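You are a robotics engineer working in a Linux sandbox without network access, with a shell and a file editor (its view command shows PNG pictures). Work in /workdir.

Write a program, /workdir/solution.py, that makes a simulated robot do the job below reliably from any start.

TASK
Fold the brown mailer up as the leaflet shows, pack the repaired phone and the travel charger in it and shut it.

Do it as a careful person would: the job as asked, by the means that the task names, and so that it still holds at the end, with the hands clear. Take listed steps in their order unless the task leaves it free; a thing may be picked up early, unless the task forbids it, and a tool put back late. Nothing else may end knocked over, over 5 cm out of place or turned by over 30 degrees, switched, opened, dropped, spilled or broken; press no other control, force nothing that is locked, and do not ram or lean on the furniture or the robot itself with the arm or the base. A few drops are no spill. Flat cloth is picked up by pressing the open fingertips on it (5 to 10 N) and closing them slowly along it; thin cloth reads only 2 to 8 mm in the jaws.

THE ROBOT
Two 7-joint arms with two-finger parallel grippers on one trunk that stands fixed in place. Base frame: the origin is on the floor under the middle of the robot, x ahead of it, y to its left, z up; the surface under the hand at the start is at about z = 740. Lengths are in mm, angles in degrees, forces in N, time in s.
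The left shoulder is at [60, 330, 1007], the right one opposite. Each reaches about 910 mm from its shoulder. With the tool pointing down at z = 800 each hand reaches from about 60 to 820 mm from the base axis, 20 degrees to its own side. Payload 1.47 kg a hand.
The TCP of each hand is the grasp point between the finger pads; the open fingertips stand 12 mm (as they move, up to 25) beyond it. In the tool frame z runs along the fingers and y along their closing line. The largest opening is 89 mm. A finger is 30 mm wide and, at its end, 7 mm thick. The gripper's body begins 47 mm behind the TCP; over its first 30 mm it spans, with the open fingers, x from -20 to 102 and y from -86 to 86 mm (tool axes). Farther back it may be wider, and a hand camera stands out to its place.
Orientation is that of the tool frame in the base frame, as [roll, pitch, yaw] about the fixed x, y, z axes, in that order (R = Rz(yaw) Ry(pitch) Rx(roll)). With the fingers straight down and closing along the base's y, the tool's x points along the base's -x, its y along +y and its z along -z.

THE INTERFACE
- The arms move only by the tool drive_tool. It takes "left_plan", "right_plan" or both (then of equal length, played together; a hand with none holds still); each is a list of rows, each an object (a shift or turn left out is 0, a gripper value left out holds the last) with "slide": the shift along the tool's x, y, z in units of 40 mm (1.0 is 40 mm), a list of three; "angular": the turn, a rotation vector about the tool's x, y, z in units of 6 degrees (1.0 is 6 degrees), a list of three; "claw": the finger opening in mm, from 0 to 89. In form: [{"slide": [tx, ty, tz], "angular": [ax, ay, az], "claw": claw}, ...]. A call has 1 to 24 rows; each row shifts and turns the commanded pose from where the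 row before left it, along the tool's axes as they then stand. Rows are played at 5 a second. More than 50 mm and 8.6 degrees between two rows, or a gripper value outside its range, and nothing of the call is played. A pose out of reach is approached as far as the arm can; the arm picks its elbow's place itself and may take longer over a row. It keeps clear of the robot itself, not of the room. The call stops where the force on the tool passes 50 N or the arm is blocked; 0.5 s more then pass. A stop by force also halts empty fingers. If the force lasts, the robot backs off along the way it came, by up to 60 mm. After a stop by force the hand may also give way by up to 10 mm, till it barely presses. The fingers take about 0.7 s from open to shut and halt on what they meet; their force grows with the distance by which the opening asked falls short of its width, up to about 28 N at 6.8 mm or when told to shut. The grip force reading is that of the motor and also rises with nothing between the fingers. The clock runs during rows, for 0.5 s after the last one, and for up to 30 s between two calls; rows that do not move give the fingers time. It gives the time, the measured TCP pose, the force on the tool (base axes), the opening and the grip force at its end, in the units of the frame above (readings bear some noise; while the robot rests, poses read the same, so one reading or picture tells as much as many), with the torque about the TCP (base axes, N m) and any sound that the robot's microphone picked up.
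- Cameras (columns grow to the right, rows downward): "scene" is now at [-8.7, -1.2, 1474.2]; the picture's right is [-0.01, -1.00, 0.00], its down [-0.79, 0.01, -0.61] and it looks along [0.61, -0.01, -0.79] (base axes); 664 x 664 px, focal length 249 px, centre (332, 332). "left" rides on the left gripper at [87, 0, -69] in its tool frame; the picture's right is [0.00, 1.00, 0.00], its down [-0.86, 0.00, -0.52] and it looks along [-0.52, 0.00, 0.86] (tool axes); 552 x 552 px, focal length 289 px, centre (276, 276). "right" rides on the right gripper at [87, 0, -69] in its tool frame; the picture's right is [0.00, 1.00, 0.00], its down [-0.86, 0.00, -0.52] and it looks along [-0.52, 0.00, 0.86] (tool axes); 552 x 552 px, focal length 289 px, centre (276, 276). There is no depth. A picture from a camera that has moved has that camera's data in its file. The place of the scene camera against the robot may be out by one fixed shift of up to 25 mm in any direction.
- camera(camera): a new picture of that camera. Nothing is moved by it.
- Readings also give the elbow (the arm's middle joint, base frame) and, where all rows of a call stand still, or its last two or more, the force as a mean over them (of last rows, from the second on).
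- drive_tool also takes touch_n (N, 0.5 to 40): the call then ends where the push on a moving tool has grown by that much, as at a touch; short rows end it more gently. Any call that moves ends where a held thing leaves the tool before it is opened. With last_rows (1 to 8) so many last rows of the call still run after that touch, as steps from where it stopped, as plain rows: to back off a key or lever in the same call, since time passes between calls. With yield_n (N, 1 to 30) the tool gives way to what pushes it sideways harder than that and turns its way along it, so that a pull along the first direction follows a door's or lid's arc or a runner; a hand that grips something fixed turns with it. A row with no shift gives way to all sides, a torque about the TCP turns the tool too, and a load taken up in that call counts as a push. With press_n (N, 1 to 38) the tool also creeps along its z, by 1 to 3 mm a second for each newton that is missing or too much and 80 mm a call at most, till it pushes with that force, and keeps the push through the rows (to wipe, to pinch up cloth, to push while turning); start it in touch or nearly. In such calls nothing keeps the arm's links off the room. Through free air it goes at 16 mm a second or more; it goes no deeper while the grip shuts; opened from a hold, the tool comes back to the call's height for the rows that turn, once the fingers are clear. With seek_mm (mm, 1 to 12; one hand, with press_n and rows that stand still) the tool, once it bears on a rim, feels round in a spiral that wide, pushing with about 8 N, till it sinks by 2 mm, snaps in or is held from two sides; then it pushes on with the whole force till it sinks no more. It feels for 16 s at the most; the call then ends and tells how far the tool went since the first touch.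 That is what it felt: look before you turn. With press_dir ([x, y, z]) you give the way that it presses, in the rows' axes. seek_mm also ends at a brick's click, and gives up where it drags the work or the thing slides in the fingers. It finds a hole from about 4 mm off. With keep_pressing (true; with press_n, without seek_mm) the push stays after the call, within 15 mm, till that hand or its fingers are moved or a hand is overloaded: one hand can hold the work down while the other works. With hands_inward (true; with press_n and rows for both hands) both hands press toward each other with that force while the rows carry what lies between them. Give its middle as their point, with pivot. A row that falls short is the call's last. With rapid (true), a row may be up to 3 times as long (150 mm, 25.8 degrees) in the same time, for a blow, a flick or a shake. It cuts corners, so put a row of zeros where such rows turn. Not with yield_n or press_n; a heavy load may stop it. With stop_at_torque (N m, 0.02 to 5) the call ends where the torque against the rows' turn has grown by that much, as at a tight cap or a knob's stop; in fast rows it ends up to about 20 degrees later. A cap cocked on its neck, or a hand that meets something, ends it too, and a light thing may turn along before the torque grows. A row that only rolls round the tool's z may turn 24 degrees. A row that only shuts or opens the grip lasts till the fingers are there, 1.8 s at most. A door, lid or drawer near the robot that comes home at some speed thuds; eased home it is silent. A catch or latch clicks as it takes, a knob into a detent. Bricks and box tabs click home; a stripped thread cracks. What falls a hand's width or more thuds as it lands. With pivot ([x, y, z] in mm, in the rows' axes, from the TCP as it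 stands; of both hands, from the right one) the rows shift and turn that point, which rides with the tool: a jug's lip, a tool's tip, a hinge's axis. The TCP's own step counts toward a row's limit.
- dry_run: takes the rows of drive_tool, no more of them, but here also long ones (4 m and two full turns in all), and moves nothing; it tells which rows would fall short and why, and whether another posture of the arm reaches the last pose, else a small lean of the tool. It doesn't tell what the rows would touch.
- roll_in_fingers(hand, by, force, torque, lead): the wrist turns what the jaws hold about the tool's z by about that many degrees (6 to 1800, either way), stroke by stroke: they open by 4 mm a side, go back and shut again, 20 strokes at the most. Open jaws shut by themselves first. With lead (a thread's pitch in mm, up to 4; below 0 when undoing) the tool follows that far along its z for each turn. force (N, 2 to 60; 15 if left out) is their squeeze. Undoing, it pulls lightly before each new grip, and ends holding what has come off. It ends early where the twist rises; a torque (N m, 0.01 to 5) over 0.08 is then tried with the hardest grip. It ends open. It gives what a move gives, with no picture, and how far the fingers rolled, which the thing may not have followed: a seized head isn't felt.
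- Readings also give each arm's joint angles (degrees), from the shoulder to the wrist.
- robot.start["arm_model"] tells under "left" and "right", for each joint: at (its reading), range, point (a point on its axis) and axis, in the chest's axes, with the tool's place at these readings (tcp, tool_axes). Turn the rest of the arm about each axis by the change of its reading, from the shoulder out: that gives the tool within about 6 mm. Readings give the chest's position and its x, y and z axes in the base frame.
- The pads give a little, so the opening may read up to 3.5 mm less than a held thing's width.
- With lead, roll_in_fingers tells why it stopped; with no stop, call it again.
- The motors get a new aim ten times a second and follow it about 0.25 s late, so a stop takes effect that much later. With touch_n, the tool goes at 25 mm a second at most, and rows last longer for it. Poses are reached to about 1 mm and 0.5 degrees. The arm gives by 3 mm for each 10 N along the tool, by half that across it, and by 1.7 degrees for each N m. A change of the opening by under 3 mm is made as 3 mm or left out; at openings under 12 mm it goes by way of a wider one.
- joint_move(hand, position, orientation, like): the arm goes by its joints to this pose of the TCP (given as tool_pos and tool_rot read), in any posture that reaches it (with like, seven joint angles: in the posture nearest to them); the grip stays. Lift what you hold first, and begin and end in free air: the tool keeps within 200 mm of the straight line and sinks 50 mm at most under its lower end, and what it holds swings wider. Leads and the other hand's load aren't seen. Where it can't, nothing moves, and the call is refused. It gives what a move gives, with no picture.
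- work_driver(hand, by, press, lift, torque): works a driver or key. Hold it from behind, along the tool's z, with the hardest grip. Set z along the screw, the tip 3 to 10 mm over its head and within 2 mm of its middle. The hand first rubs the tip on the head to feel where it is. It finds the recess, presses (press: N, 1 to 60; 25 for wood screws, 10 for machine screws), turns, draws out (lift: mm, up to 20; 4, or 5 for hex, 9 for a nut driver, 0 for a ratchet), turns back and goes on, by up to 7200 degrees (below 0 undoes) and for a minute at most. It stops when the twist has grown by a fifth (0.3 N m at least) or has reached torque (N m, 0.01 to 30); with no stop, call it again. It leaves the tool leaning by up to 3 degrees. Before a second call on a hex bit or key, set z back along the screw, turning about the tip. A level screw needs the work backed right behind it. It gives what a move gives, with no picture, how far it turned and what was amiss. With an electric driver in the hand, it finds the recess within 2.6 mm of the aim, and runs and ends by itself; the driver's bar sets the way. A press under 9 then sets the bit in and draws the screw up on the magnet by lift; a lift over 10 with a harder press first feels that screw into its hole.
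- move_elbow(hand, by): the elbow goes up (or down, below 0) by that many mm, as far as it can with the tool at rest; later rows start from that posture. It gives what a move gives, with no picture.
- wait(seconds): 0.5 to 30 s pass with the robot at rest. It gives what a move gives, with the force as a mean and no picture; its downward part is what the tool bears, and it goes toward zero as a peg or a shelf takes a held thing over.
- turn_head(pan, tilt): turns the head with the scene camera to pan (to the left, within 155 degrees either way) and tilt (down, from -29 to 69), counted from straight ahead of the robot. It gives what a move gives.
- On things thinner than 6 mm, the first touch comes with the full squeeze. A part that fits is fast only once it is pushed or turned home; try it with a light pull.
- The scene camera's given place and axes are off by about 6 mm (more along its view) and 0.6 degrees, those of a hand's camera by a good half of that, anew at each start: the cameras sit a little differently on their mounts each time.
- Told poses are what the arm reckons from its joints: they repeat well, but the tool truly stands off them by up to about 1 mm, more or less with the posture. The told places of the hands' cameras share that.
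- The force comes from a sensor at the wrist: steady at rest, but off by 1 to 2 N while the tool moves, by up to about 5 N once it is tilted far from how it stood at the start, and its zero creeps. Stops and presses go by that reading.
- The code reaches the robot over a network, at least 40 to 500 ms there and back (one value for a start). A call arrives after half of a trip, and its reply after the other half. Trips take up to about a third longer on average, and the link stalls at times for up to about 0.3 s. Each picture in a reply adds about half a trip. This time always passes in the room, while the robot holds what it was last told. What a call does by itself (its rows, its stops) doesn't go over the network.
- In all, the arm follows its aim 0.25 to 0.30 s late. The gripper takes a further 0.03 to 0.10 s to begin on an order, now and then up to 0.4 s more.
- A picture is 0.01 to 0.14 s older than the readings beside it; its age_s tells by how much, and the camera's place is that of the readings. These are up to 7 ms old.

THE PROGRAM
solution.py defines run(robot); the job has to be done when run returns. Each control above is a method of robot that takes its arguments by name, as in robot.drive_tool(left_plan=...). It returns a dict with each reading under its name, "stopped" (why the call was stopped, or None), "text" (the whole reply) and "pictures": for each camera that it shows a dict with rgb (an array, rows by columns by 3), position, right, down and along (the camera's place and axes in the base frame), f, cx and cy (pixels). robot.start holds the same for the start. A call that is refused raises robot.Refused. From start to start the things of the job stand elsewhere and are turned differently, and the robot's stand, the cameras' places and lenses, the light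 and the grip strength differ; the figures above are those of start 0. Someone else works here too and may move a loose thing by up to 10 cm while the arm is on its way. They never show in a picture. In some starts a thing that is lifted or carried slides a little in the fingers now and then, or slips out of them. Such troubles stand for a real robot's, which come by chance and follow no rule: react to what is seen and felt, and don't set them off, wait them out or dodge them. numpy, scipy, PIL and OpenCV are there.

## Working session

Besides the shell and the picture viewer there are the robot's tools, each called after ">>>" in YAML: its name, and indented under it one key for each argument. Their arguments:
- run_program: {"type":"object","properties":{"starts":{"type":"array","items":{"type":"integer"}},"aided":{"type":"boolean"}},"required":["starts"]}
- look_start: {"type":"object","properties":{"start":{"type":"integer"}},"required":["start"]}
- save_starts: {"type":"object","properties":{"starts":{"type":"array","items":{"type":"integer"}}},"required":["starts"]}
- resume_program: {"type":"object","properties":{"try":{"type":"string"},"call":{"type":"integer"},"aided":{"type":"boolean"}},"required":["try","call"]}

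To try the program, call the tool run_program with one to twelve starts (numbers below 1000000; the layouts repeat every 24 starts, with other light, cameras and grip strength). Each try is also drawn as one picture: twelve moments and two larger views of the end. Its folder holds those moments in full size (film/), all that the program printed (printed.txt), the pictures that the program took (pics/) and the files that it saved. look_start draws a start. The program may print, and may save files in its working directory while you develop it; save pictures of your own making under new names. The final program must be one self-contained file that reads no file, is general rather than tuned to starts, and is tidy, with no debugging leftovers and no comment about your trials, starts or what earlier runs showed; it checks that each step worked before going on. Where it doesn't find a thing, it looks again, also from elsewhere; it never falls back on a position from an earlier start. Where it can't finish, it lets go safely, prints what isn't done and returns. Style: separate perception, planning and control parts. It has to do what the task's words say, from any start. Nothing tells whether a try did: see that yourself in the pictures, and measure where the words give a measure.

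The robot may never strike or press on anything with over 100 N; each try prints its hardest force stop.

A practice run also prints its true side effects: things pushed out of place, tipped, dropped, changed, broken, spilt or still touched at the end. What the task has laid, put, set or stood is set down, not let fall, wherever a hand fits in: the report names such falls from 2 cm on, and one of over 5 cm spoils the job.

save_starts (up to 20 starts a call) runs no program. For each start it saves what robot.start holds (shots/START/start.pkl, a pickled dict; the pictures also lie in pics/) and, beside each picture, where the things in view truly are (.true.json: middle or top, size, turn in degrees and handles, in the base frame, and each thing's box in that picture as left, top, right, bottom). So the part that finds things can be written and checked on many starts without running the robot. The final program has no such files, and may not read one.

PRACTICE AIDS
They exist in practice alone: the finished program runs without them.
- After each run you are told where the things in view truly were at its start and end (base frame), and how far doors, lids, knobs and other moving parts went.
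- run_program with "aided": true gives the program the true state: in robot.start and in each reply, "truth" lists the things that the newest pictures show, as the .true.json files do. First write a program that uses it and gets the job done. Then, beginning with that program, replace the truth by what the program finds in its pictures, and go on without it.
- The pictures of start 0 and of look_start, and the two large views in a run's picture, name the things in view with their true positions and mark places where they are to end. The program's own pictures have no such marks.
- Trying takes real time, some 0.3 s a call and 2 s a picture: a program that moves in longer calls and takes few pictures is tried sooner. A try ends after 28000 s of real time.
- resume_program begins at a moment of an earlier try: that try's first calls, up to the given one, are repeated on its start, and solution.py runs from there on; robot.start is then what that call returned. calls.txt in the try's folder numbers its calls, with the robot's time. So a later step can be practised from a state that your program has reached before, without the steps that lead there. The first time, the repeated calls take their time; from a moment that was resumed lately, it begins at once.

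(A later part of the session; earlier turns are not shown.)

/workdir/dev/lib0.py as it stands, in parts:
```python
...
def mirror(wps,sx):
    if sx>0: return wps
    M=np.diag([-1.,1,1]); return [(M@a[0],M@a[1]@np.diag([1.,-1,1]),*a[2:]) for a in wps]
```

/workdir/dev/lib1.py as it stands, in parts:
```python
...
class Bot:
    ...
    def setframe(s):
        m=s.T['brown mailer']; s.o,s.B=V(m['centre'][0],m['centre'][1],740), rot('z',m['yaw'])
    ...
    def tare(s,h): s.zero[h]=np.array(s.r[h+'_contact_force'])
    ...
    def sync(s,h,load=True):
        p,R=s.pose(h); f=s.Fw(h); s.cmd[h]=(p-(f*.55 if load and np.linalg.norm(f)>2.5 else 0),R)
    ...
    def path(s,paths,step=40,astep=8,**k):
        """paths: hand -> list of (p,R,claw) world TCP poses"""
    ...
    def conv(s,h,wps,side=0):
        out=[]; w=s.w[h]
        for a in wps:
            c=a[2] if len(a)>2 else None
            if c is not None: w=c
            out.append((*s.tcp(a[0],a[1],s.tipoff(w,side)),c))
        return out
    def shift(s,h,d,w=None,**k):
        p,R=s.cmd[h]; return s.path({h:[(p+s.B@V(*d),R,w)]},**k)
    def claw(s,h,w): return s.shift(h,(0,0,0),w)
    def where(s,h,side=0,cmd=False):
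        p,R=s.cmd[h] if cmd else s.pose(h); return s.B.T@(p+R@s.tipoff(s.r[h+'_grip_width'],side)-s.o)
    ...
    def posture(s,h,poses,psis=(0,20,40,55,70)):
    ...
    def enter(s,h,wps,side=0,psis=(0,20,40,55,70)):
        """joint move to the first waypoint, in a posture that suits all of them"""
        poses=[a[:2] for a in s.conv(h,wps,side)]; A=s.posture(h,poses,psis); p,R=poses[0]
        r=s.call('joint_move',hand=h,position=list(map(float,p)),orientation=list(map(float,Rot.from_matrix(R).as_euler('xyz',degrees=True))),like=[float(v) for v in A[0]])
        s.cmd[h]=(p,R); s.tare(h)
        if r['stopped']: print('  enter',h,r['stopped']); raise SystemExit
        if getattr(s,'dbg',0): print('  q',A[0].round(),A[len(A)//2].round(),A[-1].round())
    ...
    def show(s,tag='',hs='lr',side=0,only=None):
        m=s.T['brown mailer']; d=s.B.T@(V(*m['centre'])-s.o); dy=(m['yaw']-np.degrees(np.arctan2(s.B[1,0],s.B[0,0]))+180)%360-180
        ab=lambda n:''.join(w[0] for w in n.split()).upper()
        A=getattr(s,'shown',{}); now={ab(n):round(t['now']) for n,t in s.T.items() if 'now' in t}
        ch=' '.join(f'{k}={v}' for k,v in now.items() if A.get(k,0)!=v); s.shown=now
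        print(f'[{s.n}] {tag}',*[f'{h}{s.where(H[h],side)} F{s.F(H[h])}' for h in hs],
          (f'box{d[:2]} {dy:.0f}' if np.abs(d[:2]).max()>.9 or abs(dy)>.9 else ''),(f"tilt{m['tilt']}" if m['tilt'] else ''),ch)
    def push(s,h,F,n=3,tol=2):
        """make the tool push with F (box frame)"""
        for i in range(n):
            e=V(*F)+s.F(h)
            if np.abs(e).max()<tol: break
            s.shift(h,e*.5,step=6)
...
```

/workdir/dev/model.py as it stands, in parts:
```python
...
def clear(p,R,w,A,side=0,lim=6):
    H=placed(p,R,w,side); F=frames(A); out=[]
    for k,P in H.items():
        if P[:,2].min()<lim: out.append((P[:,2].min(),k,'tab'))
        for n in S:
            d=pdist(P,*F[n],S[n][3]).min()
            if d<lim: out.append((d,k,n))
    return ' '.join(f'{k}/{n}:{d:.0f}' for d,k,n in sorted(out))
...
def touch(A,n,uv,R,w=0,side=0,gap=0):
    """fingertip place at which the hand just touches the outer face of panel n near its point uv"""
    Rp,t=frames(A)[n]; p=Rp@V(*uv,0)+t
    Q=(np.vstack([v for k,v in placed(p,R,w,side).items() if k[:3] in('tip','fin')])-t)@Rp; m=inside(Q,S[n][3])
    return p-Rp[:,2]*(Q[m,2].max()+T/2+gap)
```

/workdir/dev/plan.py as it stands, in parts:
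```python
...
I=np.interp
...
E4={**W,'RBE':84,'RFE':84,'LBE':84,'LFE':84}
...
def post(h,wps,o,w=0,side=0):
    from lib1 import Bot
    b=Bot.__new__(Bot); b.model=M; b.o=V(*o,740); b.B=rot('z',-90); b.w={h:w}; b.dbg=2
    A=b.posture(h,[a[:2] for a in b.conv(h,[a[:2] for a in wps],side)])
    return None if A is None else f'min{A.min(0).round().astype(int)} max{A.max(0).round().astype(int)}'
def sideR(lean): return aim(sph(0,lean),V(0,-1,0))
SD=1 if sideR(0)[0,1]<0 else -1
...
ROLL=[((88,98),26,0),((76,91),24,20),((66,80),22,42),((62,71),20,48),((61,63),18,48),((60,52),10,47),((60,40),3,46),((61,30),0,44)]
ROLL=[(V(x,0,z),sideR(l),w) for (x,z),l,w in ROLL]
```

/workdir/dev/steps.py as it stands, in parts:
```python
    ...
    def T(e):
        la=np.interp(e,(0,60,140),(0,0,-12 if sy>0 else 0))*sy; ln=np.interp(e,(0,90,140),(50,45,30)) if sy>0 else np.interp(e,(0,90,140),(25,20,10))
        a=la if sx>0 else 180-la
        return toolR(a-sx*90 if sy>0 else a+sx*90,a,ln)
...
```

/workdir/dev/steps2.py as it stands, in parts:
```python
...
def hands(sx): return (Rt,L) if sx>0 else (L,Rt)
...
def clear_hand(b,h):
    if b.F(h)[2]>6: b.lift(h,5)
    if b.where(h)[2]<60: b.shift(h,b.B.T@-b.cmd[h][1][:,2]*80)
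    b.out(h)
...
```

View /workdir/start0/pics/000_scene.png

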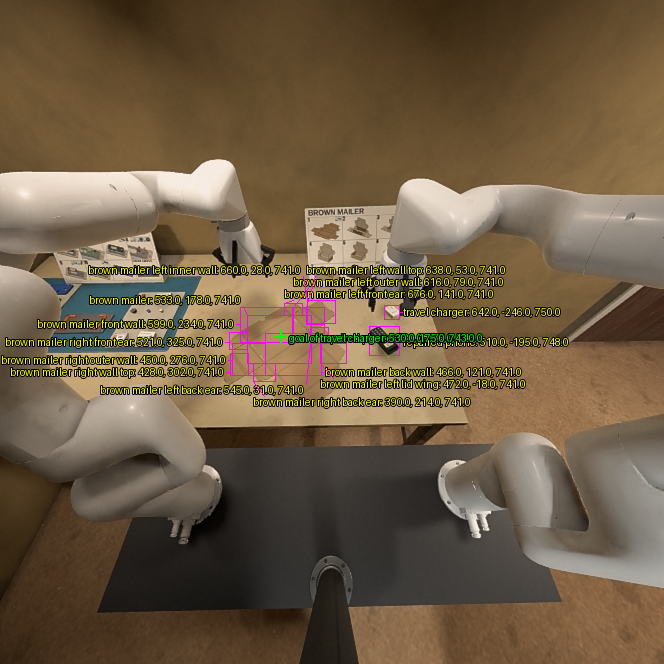

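```bash
cd /workdir; python3 -c "
from PIL import Image
a=Image.open('runs/038_start9/pics/293_scene.png').crop((220,280,450,510)).resize((690,690),Image.LANCZOS)
b=Image.open('runs/038_start9/pics/322_left.png').resize((690,690))
c=Image.new('RGB',(1380,690)); c.paste(a,(0,0)); c.paste(b,(690,0)); c.save('dev/a.png')"; cat runs/038_start9/calls.txt | sed -n '170,300p' | cut -c1-90 | awk 'NR%6==0'
```

```text
175 251.1 s drive_tool
181 258.1 s drive_tool
187 267.5 s drive_tool
193 287.8 s drive_tool
199 300.6 s drive_tool
205 306.5 s drive_tool
211 317.1 s drive_tool
217 352.7 s wait
223 361.8 s drive_tool
229 370.2 s drive_tool
235 376.2 s drive_tool
241 386.2 s drive_tool
247 421.0 s wait
253 434.4 s drive_tool
259 446.4 s wait
265 457.4 s drive_tool
271 463.9 s drive_tool
277 469.6 s camera
```

View /workdir/dev/a.png

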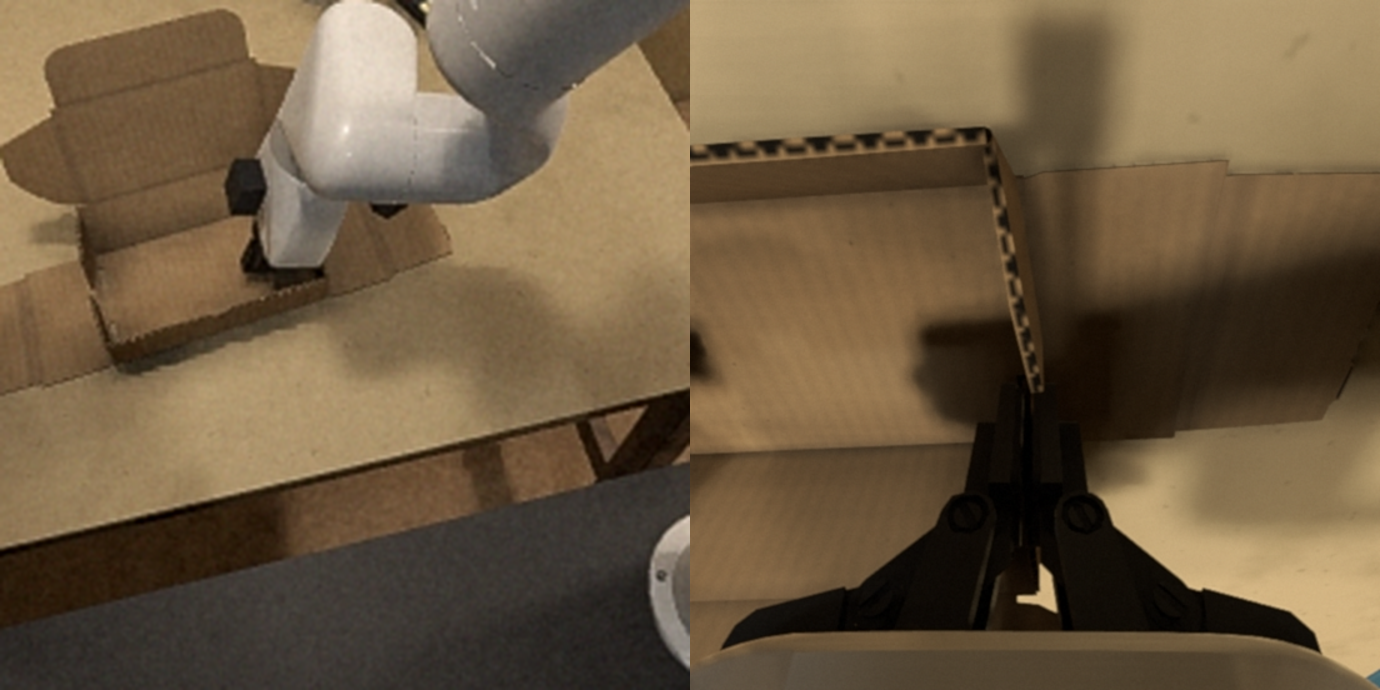

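```bash
cd /workdir/runs; for r in 02[4-9]_start9 03[0-7]_start9; do echo "== $r"; grep -E "FW=(1[2-4][0-9]|[6-8][0-9])" $r/printed.txt | cut -c1-170 | head -7; done
```

```text
== 024_start9
== 025_start9
== 026_start9
== 027_start9
== 028_start9
[4] 124 l[-42.6  31.1  -2. ] F[-2.2  4.7 32.3] r[ 54.6 -33.2  37.5] F[ 0.8 -4.3  0.7]   BW=22 FW=130
[5] 132 l[-42.6  31.1  -2. ] F[-2.4  5.1 32.8] r[ 54.6 -29.1  34.2] F[ 1.9 -6.1  3.2]   FW=136 RFE=-2 LFE=-2
[6] 138 l[-42.6  31.1  -2. ] F[-2.2  5.2 32.6] r[ 54.3 -27.3  32.3] F[ 1.5 -8.3  5.5]   FW=140 RFE=-10 LFE=-10
[8] rest l[-42.6  30.9  -2.1] F[-2.6  4.3 33.8] r[  75.  -110.6  119.6] F[0. 0. 0.]   FW=84 RFE=-1 LFE=-1
== 029_start9
[3] under l[-31.8  -1.3   2.9] F[-1.  -0.1 19.9] r[168.  189.8  96.6] F[-0.   1.4 -0.7]   FW=84 BW=21 LFE=-1 RFE=-1
== 030_start9
== 031_start9
== 032_start9
[66] 132 l[-30.5  35.7   3. ] F[-3.3  7.6 32.3] r[ 54.9 -29.   36. ] F[ 0.3 -3.4  3.1] box[3.1 5.9] 4  FW=125
[67] 138 l[-30.5  35.7   3. ] F[-3.3  7.4 33. ] r[ 54.4 -24.8  32.7] F[ 0.1 -2.6  3.7] box[3.1 5.9] 4  LOW=0 FW=133
[69] rest l[-30.3  35.4   3. ] F[-3.7  7.1 32.8] r[  75.1 -111.2  120.2] F[-0.1  0.1 -0.2] box[3.1 5.9] 4  FW=79
[80] hold l[-19.2 -21.9   4.9] F[-1.8 -1.1 19.2] box[-0.9 13.1] 1  FW=72 BW=21
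== 033_start9
== 034_start9
[49] lifted r[ 45.3 -60.   54.7] F[-0.7 -3.1  2. ] box[0. 1.] 0  FW=86
== 035_start9
== 036_start9
== 037_start9
```

```bash
cd /workdir; cat > dev/steps3.py <<'EOF'
from steps2 import *
def pinchfront(b,sx):
    h=hands(sx)[1]; clear_hand(b,h); b.claw(h,50)
    R=aim(sph(180,15),V(-1,0,0)); p=V(-40,-60,28)
    way=mirror([(V(-230,-40,130),R),(p+V(-25,0,95),R),(p+V(-10,0,45),R),(p,R),(p+V(0,3.5,0),R,20)],sx)
    b.enter(h,[a[:2] for a in way],psis=(0,20,40)); b.seq(h,way[1:]); b.show('around',h[0])
    b.claw(h,0); b.show(f'pinched {b.r[h+"_grip_width"]}',h[0])
    b.push(h,(0,0,-10)); b.show('pressed',h[0]); b.cam('scene'); b.setframe()
def underpt(a,gap=0):
    A={**E4,'ROW':a,'RWT':I(a,(20,90),(4,10))}; R=sideR(I(a,(20,90),(48,28)))
    return touch(A,'RIW',(166.1+I(a,(25,90),(42,36)),0),R,0,SD,gap),R,0
def side(b,sx):
    h,g=hands(sx); sd=SD*sx; clear_hand(b,h); b.claw(h,0)
    p,R,_=underpt(20)
    way=mirror([(V(270,0,130),R),(p+V(50,0,10),R),(p,R)]+[underpt(a) for a in (60,90)]+ROLL[::2]+[(V(92,0,30),sideR(0))],sx)
    b.enter(h,[a[:2] for a in way],sd,psis=(60,))
    p0=b.where(g); R0=b.B.T@b.cmd[g][1]
    b.go(g,p0+V(0,0,75),R0,step=15); b.show('lifted',g[0]); b.cam('scene')
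    b.seq(h,way[1:3],sd); b.show('under',h[0],sd)
    b.go(g,p0+V(0,0,3),R0,step=10); b.push(g,(0,0,-15)); b.show('lowered',side=0); b.cam('scene')
    for a0,a1 in ((20,60),(60,90)):
        b.seq(h,mirror([underpt(a) for a in range(a0+5,a1+1,5)],sx),sd,step=12); b.show(f'a{a1}',h[0],sd)
    for i,a in enumerate(mirror(ROLL,sx)):
        b.seq(h,[a],sd,step=6); b.show(f'roll{i}',h[0],sd)
    for w in (32,22,14,8,0):
        b.seq(h,mirror([(V(min(101-w,96-w/2),0,30),sideR(0),w)],sx),sd); b.show(f'w{w} {b.r[h+"_grip_width"]}',h[0],sd)
    b.cam(h); b.cam('scene')
    b.claw(h,30); b.show('open',h[0],sd); b.shift(h,(0,0,70)); b.show('up','')
EOF
cat > solution.py <<'EOF'
import sys; sys.path.insert(0,'/workdir/dev')
from steps3 import *
def run(robot):
    b=Bot(robot,True)
    pinchfront(b,-1); print('CP',b.n)
    side(b,-1); print('CP',b.n)
EOF
cd dev; python3 -c "
from steps3 import *
for a in (20,30,45,60,75,90):
    p,R,w=underpt(a); print(a,p,clear(p,R,0,{**E4,'ROW':a,'RWT':I(a,(20,90),(4,10))},SD))
p,R,_=underpt(20)
for sx in (1,-1):
    way=mirror([(V(270,0,130),R),(p+V(50,0,10),R),(p,R)]+[underpt(a) for a in (60,90)]+ROLL[::2]+[(V(92,0,30),sideR(0))],sx)
    print(post(hands(sx)[0],way,(415,10),0,SD*sx))
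"
```

```text
20 [208.7   0.   23. ] fin+/RIW:-0
30 [201.    0.   44.9] fin+/RIW:0
45 [181.8   0.   72.3] fin+/RIW:-0 tip+/RIW:6
60 [156.7   0.   91.9] fin+/RIW:0 tip+/RIW:4
75 [127.1   0.  103.3] fin+/RIW:0 tip+/RIW:1
90 [ 97.2   0.  105.6] tip+/RIW:0 fin+/RIW:2 tip-/RIW:5
   psi 0 5.11 [-17.  -5.  -5. 134.   0.  29. 118.] [ 37.  13.   3. 148.  67.  69. 215.]
   psi 20 6.14 [-117.   20.   59.  133.  -33.   24. -231.] [ -24.   24.  105.  151.   50.   56. -121.]
   psi 40 4.55 [-111.   39.   71.  130.  -55.   26. -207.] [ -36.   42.   96.  152.   16.   52. -106.]
   psi 55 3.14 [-110.   54.   71.  129.  -66.   27. -185.] [-40.  58.  94. 150.  -9.  63. -99.]
   psi 70 2.11 [-108.   69.   71.  128.  -75.   35. -169.] [-41.  74.  94. 148. -27.  75. -95.]
min[-108   69   71  128  -75   35 -169] max[-41  74  94 148 -27  75 -95]
   psi 0 4.95 [-20.  -6.  -4. 136.   0.  29. 118.] [ 35.  13.   2. 148.  64.  70. 212.]
   psi 20 6.1 [-117.   20.   58.  135.  -33.   25. -230.] [ -30.   24.  109.  151.   46.   59. -123.]
   psi 40 4.55 [-113.   39.   71.  133.  -55.   29. -207.] [ -41.   43.   97.  152.   13.   52. -108.]
   psi 55 3.27 [-111.   54.   71.  131.  -66.   30. -187.] [ -44.   58.   94.  151.   -9.   63. -101.]
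   psi 70 2.3 [-110.   69.   72.  130.  -75.   38. -171.] [-45.  73.  95. 148. -26.  75. -97.]
min[-110   69   72  130  -75   38 -171] max[-45  73  95 148 -26  75 -97]
```

>>> resume_program:
  try: "038_start9"
  call: 249
  aided: true

```text
start 9: the program crashed; ended at 442 s after 15 calls; force stops 0; side effects: mailer front is still touched; picture: runs/039_start9/film.png
truly, at the start (base frame, mm): brown mailer middle [566.0, 38.0, 741.0], turned -69.0 degrees; repaired phone middle [728.0, -282.0, 748.0], turned 112.0 degrees; brown mailer inside top [569.0, 40.0, 743.0], turned -69.0 degrees; travel charger middle [763.0, -177.0, 750.0], turned -32.0 degrees; brown mailer left front ear middle [443.0, 120.0, 741.0], turned to -0.0 degrees (shut 90.0, open 0.0); brown mailer left wall top middle [508.0, 191.0, 741.0], turned to 0.0 degrees (shut 90.0, open 0.0); brown mailer left inner wall middle [496.0, 222.0, 741.0], turned to 0.0 degrees (shut 90.0, open 0.0); brown mailer left outer wall middle [520.0, 159.0, 741.0], turned to -0.0 degrees (shut 90.0, open 0.0); brown mailer front wall middle [485.0, 8.0, 741.0], turned to 0.0 degrees (shut 90.0, open 0.0); brown mailer left back ear middle [603.0, 181.0, 741.0], turned to 0.0 degrees (shut 90.0, open 0.0); brown mailer right front ear middle [528.0, -104.0, 741.0], turned to -0.0 degrees (shut 90.0, open 0.0); brown mailer back wall middle [647.0, 69.0, 741.0], turned to -0.0 degrees (shut 90.0, open 0.0); brown mailer left lid wing middle [688.0, 202.0, 741.0], turned to 0.0 degrees (shut 90.0, open 0.0); brown mailer right inner wall middle [635.0, -145.0, 741.0], turned to 0.0 degrees (shut 90.0, open 0.0); brown mailer right wall top middle [624.0, -114.0, 741.0], turned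 to 0.0 degrees (shut 90.0, open 0.0); brown mailer lid middle [727.0, 100.0, 741.0], turned to -0.0 degrees (shut 90.0, open 0.0)
truly, at the end (base frame, mm): brown mailer middle [420.0, 9.0, 741.0], turned -84.0 degrees; repaired phone middle [728.0, -282.0, 748.0], turned 112.0 degrees; brown mailer inside top [424.0, 9.0, 743.0], turned -84.0 degrees; travel charger middle [763.0, -177.0, 750.0], turned -32.0 degrees; brown mailer front wall middle [363.0, 3.0, 772.0], turned to 89.9 degrees (shut 90.0, open 0.0); brown mailer right front ear middle [398.0, -89.0, 771.0], turned to 90.9 degrees (shut 90.0, open 0.0); brown mailer right outer wall middle [433.0, -120.0, 742.0], turned to 0.0 degrees (shut 90.0, open 0.0); brown mailer back wall middle [485.0, 16.0, 771.0], turned to 72.8 degrees (shut 90.0, open 0.0); brown mailer right wall top middle [437.0, -153.0, 742.0], turned to -0.1 degrees (shut 90.0, open 0.0); brown mailer left front ear middle [378.0, 102.0, 771.0], turned to 84.7 degrees (shut 90.0, open 0.0); brown mailer left inner wall middle [399.0, 204.0, 742.0], turned to 0.0 degrees (shut 90.0, open 0.0); brown mailer lid middle [506.0, 18.0, 853.0], turned to 3.9 degrees (shut 90.0, open 0.0); brown mailer right lid wing middle [515.0, -91.0, 855.0], turned to 8.6 degrees (shut 90.0, open 0.0); brown mailer right inner wall middle [440.0, -186.0, 742.0], turned to 0.0 degrees (shut 90.0, open 0.0); brown mailer left wall top middle [403.0, 171.0, 742.0], turned to -0.0 degrees (shut 90.0, open 0.0); brown mailer left back ear middle [451.0, 110.0, 777.0], turned to 83.9 degrees (shut 90.0, open 0.0)
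truly, parts that move: brown mailer left front ear turns from 90 (shut) to 0 (open) degrees: -0 at the start, -12.2 to 143.6 on the way, 84.7 at the end; brown mailer left wall top turns from 90 (shut) to 0 (open) degrees: 0 at the start, 0 to 0 on the way, -0 at the end; brown mailer left inner wall turns from 90 (shut) to 0 (open) degrees: 0 at the start, 0 to 0 on the way, 0 at the end; brown mailer left outer wall turns from 90 (shut) to 0 (open) degrees: -0 at the start, -0 to 0.9 on the way, 0.1 at the end; brown mailer front wall turns from 90 (shut) to 0 (open) degrees: 0 at the start, 0 to 140.8 on the way, 89.9 at the end; brown mailer left back ear turns from 90 (shut) to 0 (open) degrees: 0 at the start, -1 to 141.3 on the way, 83.9 at the end; brown mailer right front ear turns from 90 (shut) to 0 (open) degrees: -0 at the start, -12.2 to 154.2 on the way, 90.9 at the end; brown mailer back wall turns from 90 (shut) to 0 (open) degrees: -0 at the start, -0 to 87.4 on the way, 72.8 at the end
[9] around r[ 40. -57.  28.] F[0.2 0.3 0.1] box[ 0.9 -1.1] 1  RFE=91 RBE=71 FW=82 BW=73 LFE=85 RLW=9 L=4 LBE=84
[10] pinched 2.9 r[ 40.2 -57.   28.5] F[0.3 0.4 0.3] box[ 3.  -0.3] 0  FW=90
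[12] pressed r[ 39.7 -55.7  27.8] F[ 0.3 -1.5  9.9] box[2.1 0.8] 0  
CP 13
Traceback (most recent call last):
  File "solution.py", line 6, in run
    side(b,-1); print('CP',b.n)
    ~~~~^^^^^^
  File "/workdir/dev/steps3.py", line 16, in side
    b.enter(h,[a[:2] for a in way],sd,psis=(60,))
    ~~~~~~~^^^^^^^^^^^^^^^^^^^^^^^^^^^^^^^^^^^^^^
  File "/workdir/dev/lib1.py", line 132, in enter
    r=s.call('joint_move',hand=h,position=list(map(float,p)),orientation=list(map(float,Rot.from_matrix(R).as_euler('xyz',degrees=True))),like=[float(v) for v in A[0]])
                                                                                                                                                                  ~^^^
TypeError: 'NoneType' object is not subscriptable
```

```bash
cd /workdir/dev; python3 -c "
from steps3 import *
print(np.degrees(ARM['left'].lo),np.degrees(ARM['left'].hi))
p,R,_=underpt(20); sx=-1
way=mirror([(V(270,0,130),R),(p+V(50,0,10),R),(p,R)]+[underpt(a) for a in (60,90)]+ROLL[::2]+[(V(92,0,30),sideR(0))],sx)
b=Bot.__new__(Bot); b.model=M; b.o=V(420,9,740); b.B=rot('z',-84); b.w={L:0}; b.dbg=2
A=b.posture(L,[a[:2] for a in b.conv(L,[a[:2] for a in way],SD*sx)],(0,20,40,50,60,70,80)); print(A)
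"
```

```text
[-175. -116. -175.   -3. -175.  -95. -175.] [175. 118. 175. 181. 175. 178. 175.]
   psi 0 5.41 [-22. -10.  -2. 137.   0.  26. 117.] [ 35.   9.   0. 153.  71.  68. 219.]
   psi 20 6.42 [-138.   20.   65.  135.  -33.   22. -234.] [ -30.   22.  118.  156.   55.   55. -116.]
   psi 40 4.83 [-126.   39.   75.  133.  -55.   22. -209.] [ -41.   41.  104.  158.   20.   51. -101.]
   psi 50 3.7 [-123.   49.   73.  132.  -63.   21. -191.] [-43.  52. 100. 157.  -2.  59. -96.]
   psi 60 2.65 [-121.   59.   70.  131.  -70.   25. -177.] [-44.  63.  97. 155. -15.  67. -93.]
   psi 70 1.97 [-119.   69.   70.  130.  -75.   32. -167.] [-45.  73.  95. 153. -28.  75. -90.]
   psi 80 1.52 [-118.   79.   70.  130.  -81.   40. -159.] [-44.  83.  96. 152. -38.  84. -89.]
[[-118.3   79.6   93.6  151.   -37.9   57.  -157.8]
 [-112.8   82.1   74.4  150.6  -53.9   48.1 -159.3]
 [-104.3   82.6   70.5  151.7  -61.6   40.5 -150.6]
 [ -93.3   79.8   90.2  152.2  -65.3   49.  -124.1]
 [ -74.9   78.8   96.3  145.7  -71.2   57.1 -105.7]
 [ -71.2   78.8   95.7  144.2  -73.3   58.8 -102.8]
 [ -62.9   78.9   93.8  140.7  -77.3   62.   -97.3]
 [ -58.3   79.1   92.4  138.4  -79.5   65.5  -94.6]
 [ -44.4   78.6   92.2  129.9  -79.9   81.4  -88.7]
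 [ -48.    78.9   91.8  132.4  -80.5   83.8  -89.9]]
```

```bash
cd /workdir; sed -i 's/b.enter(h,\[a\[:2\] for a in way\],sd,psis=(60,))/b.enter(h,[a[:2] for a in way],sd,psis=(60,70))/' dev/steps3.py; grep -n "psis=(60" dev/steps3.py
```

```text
16:    b.enter(h,[a[:2] for a in way],sd,psis=(60,70))
```

>>> resume_program:
  try: "038_start9"
  call: 249
  aided: true

```text
start 9: the program ran to its end; ended at 480 s after 44 calls; force stops 0; side effects: mailer front is still touched; picture: runs/040_start9/film.png
truly, at the start (base frame, mm): brown mailer middle [566.0, 38.0, 741.0], turned -69.0 degrees; repaired phone middle [728.0, -282.0, 748.0], turned 112.0 degrees; brown mailer inside top [569.0, 40.0, 743.0], turned -69.0 degrees; travel charger middle [763.0, -177.0, 750.0], turned -32.0 degrees; brown mailer left front ear middle [443.0, 120.0, 741.0], turned to -0.0 degrees (shut 90.0, open 0.0); brown mailer left wall top middle [508.0, 191.0, 741.0], turned to 0.0 degrees (shut 90.0, open 0.0); brown mailer left inner wall middle [496.0, 222.0, 741.0], turned to 0.0 degrees (shut 90.0, open 0.0); brown mailer left outer wall middle [520.0, 159.0, 741.0], turned to -0.0 degrees (shut 90.0, open 0.0); brown mailer front wall middle [485.0, 8.0, 741.0], turned to 0.0 degrees (shut 90.0, open 0.0); brown mailer left back ear middle [603.0, 181.0, 741.0], turned to 0.0 degrees (shut 90.0, open 0.0); brown mailer right front ear middle [528.0, -104.0, 741.0], turned to -0.0 degrees (shut 90.0, open 0.0); brown mailer back wall middle [647.0, 69.0, 741.0], turned to -0.0 degrees (shut 90.0, open 0.0); brown mailer left lid wing middle [688.0, 202.0, 741.0], turned to 0.0 degrees (shut 90.0, open 0.0); brown mailer right inner wall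 middle [635.0, -145.0, 741.0], turned to 0.0 degrees (shut 90.0, open 0.0); brown mailer right wall top middle [624.0, -114.0, 741.0], turned to 0.0 degrees (shut 90.0, open 0.0); brown mailer lid middle [727.0, 100.0, 741.0], turned to -0.0 degrees (shut 90.0, open 0.0)
truly, at the end (base frame, mm): brown mailer middle [420.0, 6.0, 741.0], turned -84.0 degrees; repaired phone middle [728.0, -282.0, 748.0], turned 112.0 degrees; brown mailer inside top [424.0, 7.0, 743.0], turned -84.0 degrees; travel charger middle [763.0, -177.0, 750.0], turned -32.0 degrees; brown mailer front wall middle [363.0, 0.0, 772.0], turned to 89.4 degrees (shut 90.0, open 0.0); brown mailer right front ear middle [398.0, -91.0, 771.0], turned to 90.9 degrees (shut 90.0, open 0.0); brown mailer left lid wing middle [500.0, 125.0, 853.0], turned to 0.2 degrees (shut 90.0, open 0.0); brown mailer left back ear middle [452.0, 108.0, 777.0], turned to 84.0 degrees (shut 90.0, open 0.0); brown mailer left front ear middle [378.0, 100.0, 771.0], turned to 84.8 degrees (shut 90.0, open 0.0); brown mailer right outer wall middle [433.0, -122.0, 742.0], turned to 0.0 degrees (shut 90.0, open 0.0); brown mailer left outer wall middle [406.0, 135.0, 742.0], turned to 0.8 degrees (shut 90.0, open 0.0); brown mailer back wall middle [486.0, 13.0, 770.0], turned to 70.5 degrees (shut 90.0, open 0.0); brown mailer lid middle [511.0, 16.0, 852.0], turned to 3.8 degrees (shut 90.0, open 0.0); brown mailer left wall top middle [403.0, 168.0, 742.0], turned to 0.6 degrees (shut 90.0, open 0.0); brown mailer left inner wall middle [399.0, 201.0, 743.0], turned to 0.5 degrees (shut 90.0, open 0.0); brown mailer tuck flap middle [532.0, 18.0, 931.0], turned to 1.3 degrees (shut 90.0, open 0.0)
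truly, parts that move: brown mailer left front ear turns from 90 (shut) to 0 (open) degrees: -0 at the start, -0 to 87.4 on the way, 84.8 at the end; brown mailer left wall top turns from 90 (shut) to 0 (open) degrees: 0 at the start, 0 to 1.7 on the way, 0.6 at the end; brown mailer left inner wall turns from 90 (shut) to 0 (open) degrees: 0 at the start, 0 to 2.1 on the way, 0.5 at the end; brown mailer left outer wall turns from 90 (shut) to 0 (open) degrees: -0 at the start, -0 to 4.9 on the way, 0.8 at the end; brown mailer front wall turns from 90 (shut) to 0 (open) degrees: 0 at the start, 0 to 90.5 on the way, 89.4 at the end; brown mailer left back ear turns from 90 (shut) to 0 (open) degrees: 0 at the start, 0 to 87.4 on the way, 84 at the end; brown mailer right front ear turns from 90 (shut) to 0 (open) degrees: -0 at the start, -0 to 90.9 on the way, 90.9 at the end; brown mailer back wall turns from 90 (shut) to 0 (open) degrees: -0 at the start, -0 to 73.6 on the way, 70.5 at the end
[9] around r[ 39.9 -56.3  27.7] F[-0.  -0.3  0. ] box[1.1 0.9] 1  RFE=91 RBE=71 FW=80 BW=73 LFE=85 RLW=9 L=4 LBE=84
[10] pinched 2.9 r[ 40.  -56.3  28.2] F[-0.1 -0.2  0. ] box[ 3.  -0.3] 0  FW=90
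[13] pressed r[ 39.8 -56.   27.5] F[ 0.8 -2.6 14.3] box[3.1 0.7] 0  
CP 14
[18] lifted r[ 36.3 -56.6 101.7] F[ 0.2 -0.  -0.8] box[ -0.2 -11. ] 0 tilt36 FW=55 BW=72
[20] under l[-216.7    5.7   22. ] F[-13.    3.2  -1. ] box[ 10.8 -12.2] 0 tilt34 FW=57 BW=71 LIW=2 LWT=2 LOW=5
[24] lowered l[-209.    -0.5   23. ] F[-0.2 -0.2  0.2] r[ 36.3 -56.   26.4] F[-2.1  2.2  8.8] box[1.1 0.9] 0  FW=89 LIW=0 LWT=1 LOW=1
[26] a60 l[-157.2    0.4   91.9] F[-0.2  0.3  0. ] box[1.1 0.9] 0  
[27] a90 l[-97.2  -0.1 106.1] F[0.1 0.2 0.4] box[ 1.  -0.1] 0  
[28] roll0 l[-88.4   0.3  98.5] F[-0.1  0.2  0.4] box[ 1.  -0.1] 0  
[29] roll1 l[-76.    0.4  91.4] F[-0.4 -0.2 -0.1] box[ 2.  -0.2] 0  
[30] roll2 l[-66.3  -0.4  80.6] F[-0.4  0.1  0.1] box[ 2.  -0.2] 0  
[31] roll3 l[-61.8  -0.   71.4] F[-0.7  0.2  0.3] box[ 2.  -0.2] 0  
[32] roll4 l[-61.4   0.4  63.9] F[-0.1  0.1  0.4] box[ 2.  -0.2] 0  
[33] roll5 l[-60.2   0.4  52.5] F[-0.5  0.3  0.5] box[ 2.  -0.2] 0  
[34] roll6 l[-60.6   0.   40.2] F[0.  0.1 0.6] box[ 2.  -0.2] 0  
[35] roll7 l[-60.2  -0.   30.6] F[-0.2 -0.3  0.4] box[ 2.  -0.2] 0  
[36] w32 31.9 l[-68.8  -0.7  30.3] F[-0.2 -0.1  0.7] box[ 2.  -0.2] 0  
[37] w22 22.0 l[-78.6   0.3  29.7] F[-0.1  0.3  0.7] box[ 2.  -0.2] 0  
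[38] w14 14.1 l[-86.9  -0.   30. ] F[-0.1  0.5  0.5] box[ 2.  -0.2] 0  
[39] w8 8.0 l[-92.4  -0.1  30.3] F[0.2 0.2 0.5] box[ 2.  -0.2] 0  
[40] w0 3.2 l[-93.7  -0.2  30.3] F[2.3 0.2 2.4] box[ 2.  -0.2] 0  BW=70 LFE=87 LBE=87
[43] open l[-81.7  -0.2  29.6] F[-0.4  0.2  0.8] box[ 2.  -0.2] 0  LFE=85 LBE=84
[44] up box[ 2.  -0.2] 0  
CP 44
```

```bash
cd /workdir; python3 - <<'EOF'
s=open('dev/steps3.py').read()
s=s.replace("touch(A,'RIW',(166.1+I(a,(25,90),(42,36)),0),R,0,SD,gap),R,0","touch(A,'RIW',(166.1+I(a,(25,90),(42,36)),I(a,(15,80),(-38,0))),R,0,SD,gap),R,0")
s=s.replace("p,R,_=underpt(20)","p,R,_=underpt(15)").replace("V(0,0,75),R0","V(0,0,62),R0").replace("((20,60),(60,90))","((15,30),(30,60),(60,90))")
open('dev/steps3.py','w').write(s)
EOF
cd dev; python3 -c "
from steps3 import *
for a in (15,20,30,45,60,75,90):
    p,R,w=underpt(a); print(a,p,clear(p,R,0,{**E4,'ROW':a,'RWT':I(a,(20,90),(4,10))},SD))"
cd ..; cat > solution.py <<'EOF'
import sys; sys.path.insert(0,'/workdir/dev')
from steps3 import *
def run(robot):
    b=Bot(robot,True)
    side(b,-1); print('CP',b.n)
EOF
```

```text
15 [210.7 -38.   11.8] fin+/RIW:-1
20 [208.7 -35.1  23. ] fin+/RIW:-0
30 [201.  -29.2  44.9] fin+/RIW:0
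45 [181.8 -20.5  72.3] fin+/RIW:-0 tip+/RIW:6
60 [156.7 -11.7  91.9] fin+/RIW:0 tip+/RIW:4
75 [127.1  -2.9 103.3] fin+/RIW:0 tip+/RIW:1
90 [ 97.2   0.  105.6] tip+/RIW:0 fin+/RIW:2 tip-/RIW:5
```

>>> resume_program:
  try: "040_start9"
  call: 263
  aided: true

```text
start 9: the program ran to its end; ended at 481 s after 33 calls; force stops 0; side effects: mailer front is still touched; picture: runs/041_start9/film.png
truly, at the start (base frame, mm): brown mailer middle [566.0, 38.0, 741.0], turned -69.0 degrees; repaired phone middle [728.0, -282.0, 748.0], turned 112.0 degrees; brown mailer inside top [569.0, 40.0, 743.0], turned -69.0 degrees; travel charger middle [763.0, -177.0, 750.0], turned -32.0 degrees; brown mailer left front ear middle [443.0, 120.0, 741.0], turned to -0.0 degrees (shut 90.0, open 0.0); brown mailer left wall top middle [508.0, 191.0, 741.0], turned to 0.0 degrees (shut 90.0, open 0.0); brown mailer left inner wall middle [496.0, 222.0, 741.0], turned to 0.0 degrees (shut 90.0, open 0.0); brown mailer left outer wall middle [520.0, 159.0, 741.0], turned to -0.0 degrees (shut 90.0, open 0.0); brown mailer front wall middle [485.0, 8.0, 741.0], turned to 0.0 degrees (shut 90.0, open 0.0); brown mailer left back ear middle [603.0, 181.0, 741.0], turned to 0.0 degrees (shut 90.0, open 0.0); brown mailer right front ear middle [528.0, -104.0, 741.0], turned to -0.0 degrees (shut 90.0, open 0.0); brown mailer back wall middle [647.0, 69.0, 741.0], turned to -0.0 degrees (shut 90.0, open 0.0); brown mailer left lid wing middle [688.0, 202.0, 741.0], turned to 0.0 degrees (shut 90.0, open 0.0); brown mailer right inner wall middle [635.0, -145.0, 741.0], turned to 0.0 degrees (shut 90.0, open 0.0); brown mailer right wall top middle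 [624.0, -114.0, 741.0], turned to 0.0 degrees (shut 90.0, open 0.0); brown mailer lid middle [727.0, 100.0, 741.0], turned to -0.0 degrees (shut 90.0, open 0.0)
truly, at the end (base frame, mm): brown mailer middle [416.0, 7.0, 741.0], turned -84.0 degrees; repaired phone middle [728.0, -282.0, 748.0], turned 112.0 degrees; brown mailer inside top [420.0, 7.0, 743.0], turned -84.0 degrees; travel charger middle [763.0, -177.0, 750.0], turned -32.0 degrees; brown mailer front wall middle [360.0, 1.0, 772.0], turned to 89.4 degrees (shut 90.0, open 0.0); brown mailer left inner wall middle [404.0, 120.0, 814.0], turned to 61.0 degrees (shut 90.0, open 0.0); brown mailer right front ear middle [395.0, -91.0, 771.0], turned to 90.9 degrees (shut 90.0, open 0.0); brown mailer left wall top middle [402.0, 143.0, 792.0], turned to 30.8 degrees (shut 90.0, open 0.0); brown mailer left lid wing middle [492.0, 125.0, 854.0], turned to 0.2 degrees (shut 90.0, open 0.0); brown mailer left back ear middle [447.0, 108.0, 777.0], turned to 84.0 degrees (shut 90.0, open 0.0); brown mailer left front ear middle [374.0, 99.0, 771.0], turned to 86.2 degrees (shut 90.0, open 0.0); brown mailer left outer wall middle [404.0, 124.0, 765.0], turned to 50.9 degrees (shut 90.0, open 0.0); brown mailer right outer wall middle [430.0, -122.0, 742.0], turned to 0.0 degrees (shut 90.0, open 0.0); brown mailer lid middle [503.0, 16.0, 853.0], turned to 3.8 degrees (shut 90.0, open 0.0); brown mailer back wall middle [482.0, 14.0, 771.0], turned to 72.5 degrees (shut 90.0, open 0.0); brown mailer tuck flap middle [522.0, 18.0, 933.0], turned to 1.3 degrees (shut 90.0, open 0.0)
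truly, parts that move: brown mailer left front ear turns from 90 (shut) to 0 (open) degrees: -0 at the start, -0 to 90.1 on the way, 86.2 at the end; brown mailer left wall top turns from 90 (shut) to 0 (open) degrees: 0 at the start, 0 to 62.2 on the way, 30.8 at the end; brown mailer left inner wall turns from 90 (shut) to 0 (open) degrees: 0 at the start, 0 to 108.6 on the way, 61 at the end; brown mailer left outer wall turns from 90 (shut) to 0 (open) degrees: -0 at the start, -0 to 90.4 on the way, 50.9 at the end; brown mailer front wall turns from 90 (shut) to 0 (open) degrees: 0 at the start, 0 to 90.5 on the way, 89.4 at the end; brown mailer left back ear turns from 90 (shut) to 0 (open) degrees: 0 at the start, 0 to 100.5 on the way, 84 at the end; brown mailer right front ear turns from 90 (shut) to 0 (open) degrees: -0 at the start, -0 to 90.9 on the way, 90.9 at the end; brown mailer back wall turns from 90 (shut) to 0 (open) degrees: -0 at the start, -0 to 73.6 on the way, 72.5 at the end
[6] lifted r[ 37.2 -60.5  90.4] F[-0.3 -0.4 -1.2] box[  0.6 -13.1] 0 tilt33 FW=57 RFE=91 RBE=71 BW=72 LFE=85 LBE=84 L=4 RLW=9
[8] under l[-210.8  -38.1   11.9] F[-0.6 -0.1  0.2] box[  1.7 -12.2] 0 tilt33 LOW=1
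[12] lowered l[-211.2  -38.2   11.8] F[-0.8 -0.3 -0.2] r[ 38.  -59.9  26.6] F[-1.4  0.2 10.3] box[ 1.7 -3.2] 0  FW=90 LIW=6 LWT=6 BW=71 LOW=12
[14] a30 l[-201.2  -29.7   45. ] F[-0.6 -0.6 -0.6] box[ 1.7 -3.2] 0  FW=89 LIW=8 LWT=9 LOW=24
[15] a60 l[-157.   -11.7   92.1] F[-1.1 -0.1 -0.1] box[ 1.7 -3.2] 0  LIW=7 LWT=8 LFE=87 LOW=57
[16] a90 l[-96.6   0.2 106.2] F[-1.2 -0.1  0.3] box[ 1.7 -3.2] 0  LIW=6 LWT=7 LFE=89 LOW=89 LBE=89
[17] roll0 l[-88.7  -0.5  98.7] F[-1.5  0.4  1.1] box[ 1.7 -3.2] 0  LIW=9 LWT=11 LFE=90 LOW=90 LBE=91
[18] roll1 l[-76.1   0.2  92.1] F[-1.3  0.7  2. ] box[ 1.7 -3.2] 0  LIW=13 LWT=28 LBE=93
[19] roll2 l[-65.9   0.1  81. ] F[-0.6  0.6  2.7] box[ 1.7 -3.2] 0  LWT=50 LBE=96
[20] roll3 l[-61.3  -0.   72.7] F[-0.9  0.5  3.1] box[ 1.7 -3.2] 0  LIW=16 LWT=62 BW=72 LBE=100
[21] roll4 l[-60.2  -0.4  65.4] F[-0.4 -0.2  4.5] box[ 1.7 -3.2] 0  LIW=30
[22] roll5 l[-59.8  -0.1  53.8] F[-0.5 -1.   4.2] box[ 1.7 -3.2] 0  LIW=65 LWT=50 BW=71 LBE=96
[23] roll6 l[-56.6   0.2  43.9] F[ 1.6 -0.5  6.8] box[ 1.7 -3.2] 0  LIW=84 LWT=44 LBE=94
[24] roll7 l[-54.3   0.2  35.7] F[5.6 0.8 8.3] box[ 1.7 -3.2] 0  LIW=95 LWT=40 LFE=89 LOW=88 LBE=89
[25] w32 42.8 l[-58.3   0.1  36.8] F[ 4.6 -0.6 10.5] box[ 1.7 -3.2] 0  LIW=103 LWT=36 BW=72 LOW=89
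[26] w22 36.5 l[-63.8   0.2  39.9] F[ 6.3 -4.4 17.7] box[ 1.7 -3.2] 0  LIW=106 LWT=34
[27] w14 27.9 l[-71.3   0.   42.7] F[ 2.2 -7.1 28.6] box[ 1.7 -3.2] 0  LIW=108 LFE=90
[28] w8 25.6 l[-73.3   0.2  42.9] F[ 6.  -5.9 27.5] box[ 1.7 -3.2] 0  LWT=33
[29] w0 25.6 l[-73.3   0.2  42.9] F[ 5.8 -5.3 27.7] box[ 1.7 -3.2] 0  
[32] open l[-70.1   0.1  44.7] F[1.3 0.5 2.6] box[ 1.7 -3.2] 0  LIW=101 LWT=35 LFE=89
[33] up box[ 0.6 -4.1] 0  LIW=61 LWT=31 LFE=86 LOW=51 LBE=84
CP 33
```

```bash
cd /workdir; cat >> dev/steps3.py <<'EOF'
def pressears(b,sx):
    h=hands(sx)[1]; b.claw(h,40); b.shift(h,b.B.T@-b.cmd[h][1][:,2]*80); b.out(h); b.claw(h,89); b.cam('scene'); b.setframe()
    R=aim(sph(180,78),V(0,0,1)); p=V(-75,2,0); Z=lambda z:p+V(0,0,z)
    way=mirror([(V(-230,-10,130),R),(Z(105)+V(-50,0,0),R),(Z(90),R),(Z(70),R)],sx)
    b.enter(h,[a[:2] for a in way],psis=(0,20,40)); b.seq(h,way[1:3]); b.sync(h,False); b.tare(h)
    b.seq(h,way[3:],touch_n=2,step=4); b.show('touch',h[0])
    z=b.where(h)[2]; R=way[0][1]; p=way[3][0]*V(1,1,0)
    b.go(h,Z(z-2),R); b.show('pre',h[0])
    for w,d in ((80,4),(71,6.5),(62,9),(53,11),(46,13)):
        b.go(h,Z(z-d),R,w); b.show(f'w{w}',h[0])
    b.push(h,(0,0,-15)); b.show('pressed',h[0]); b.cam('scene'); b.cam(h); b.setframe()
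def roll2(b,sx):
    h,g=hands(sx); sd=SD*sx
    b.seq(h,mirror([underpt(a) for a in range(45,91,5)],sx),sd,step=12); b.show('a90',h[0],sd)
    for i,a in enumerate(mirror(ROLL,sx)):
        b.seq(h,[a],sd,step=6); b.show(f'roll{i}',h[0],sd)
    for w in (32,22,14,8,0):
        b.seq(h,mirror([(V(min(101-w,96-w/2),0,30),sideR(0),w)],sx),sd); b.show(f'w{w} {b.r[h+"_grip_width"]}',h[0],sd)
    b.cam(h); b.cam('scene')
    b.claw(h,30); b.show('open',h[0],sd); b.shift(h,(0,0,70)); b.show('up','')
EOF
cat > solution.py <<'EOF'
import sys; sys.path.insert(0,'/workdir/dev')
from steps3 import *
def run(robot):
    b=Bot(robot,True); b.dbg=1
    b.seq(L,mirror([underpt(a) for a in range(80,39,-10)],-1),-SD,step=15); b.show('back')
    pressears(b,-1); print('CP',b.n)
    roll2(b,-1); print('CP',b.n)
EOF
cd dev; python3 -c "
from steps3 import *
R=aim(sph(180,78),V(0,0,1)); p=V(-75,2,0); Z=lambda z:p+V(0,0,z)
way=mirror([(V(-230,-10,130),R),(Z(105)+V(-50,0,0),R),(Z(90),R),(Z(70),R)],-1)
print(post(Rt,way,(420,5),89))
for w,z,a in ((89,77,72),(46,71,92)): print(clear(Z(z),R,w,{**E4,'BW':a,'FW':a,'L':4},lim=15))
"
```

```text
   psi 0 1.61 [ -23.   17.   -1.  138.   65.   77. -165.] [   4.   26.    0.  141.   90.   88. -158.]
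   psi 20 1.38 [ -73.   26.   38.  139.   53.   60. -163.] [ -34.   33.   52.  141.   81.   72. -149.]
   psi 40 1.17 [ -91.   43.   58.  140.   38.   42. -158.] [ -54.   47.   69.  143.   68.   59. -138.]
   psi 55 0.68 [ -98.   58.   66.  142.   22.   30. -150.] [ -63.   60.   74.  145.   54.   52. -125.]
   psi 70 0.54 [-103.   73.   69.  145.    2.   20. -132.] [ -70.   74.   75.  147.   28.   48. -110.]
min[-103   73   69  145    2   20 -132] max[ -70   74   75  147   28   48 -110]
fin-/LBE:-0 fin+/LFE:0 tip-/LBE:7 tip+/LFE:7 lnk-/LLW:10
fin-/LBE:-1 fin+/LFE:-0 lnk-/LLW:1 body/LLW:6 tip-/LBE:7 tip+/LFE:8 fin-/LLW:12 fin-/L:12
```

```bash
cd /workdir; sed -i 's/R=aim(sph(180,78),V(0,0,1)); p=V(-75,2,0)/R=aim(sph(180,84),V(0,0,1)); p=V(-80,2,0)/' dev/steps3.py; cd dev; python3 -c "
from steps3 import *
R=aim(sph(180,84),V(0,0,1)); p=V(-80,2,0); Z=lambda z:p+V(0,0,z)
for w,z,a in ((89,79,72),(46,73,92)): print(clear(Z(z),R,w,{**E4,'BW':a,'FW':a,'L':4},lim=15))
print(clear(Z(105)+V(-50,0,0),R,89,{**E4,'BW':75,'FW':75,'L':4},lim=15),'|',clear(Z(90),R,89,{**E4,'BW':75,'FW':75,'L':4},lim=15))
"
```

```text
fin-/LBE:-1 fin+/LFE:0 tip-/LBE:4 tip+/LFE:4 lnk-/LLW:14
fin+/LFE:-1 fin-/LBE:-1 tip-/LBE:3 tip+/LFE:4 lnk-/LLW:6 fin-/LLW:12 fin-/L:12
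 | lnk-/LLW:9 fin+/LFE:10 fin-/LBE:10 tip+/LFE:11 tip-/LBE:11 fin-/LLW:14
```

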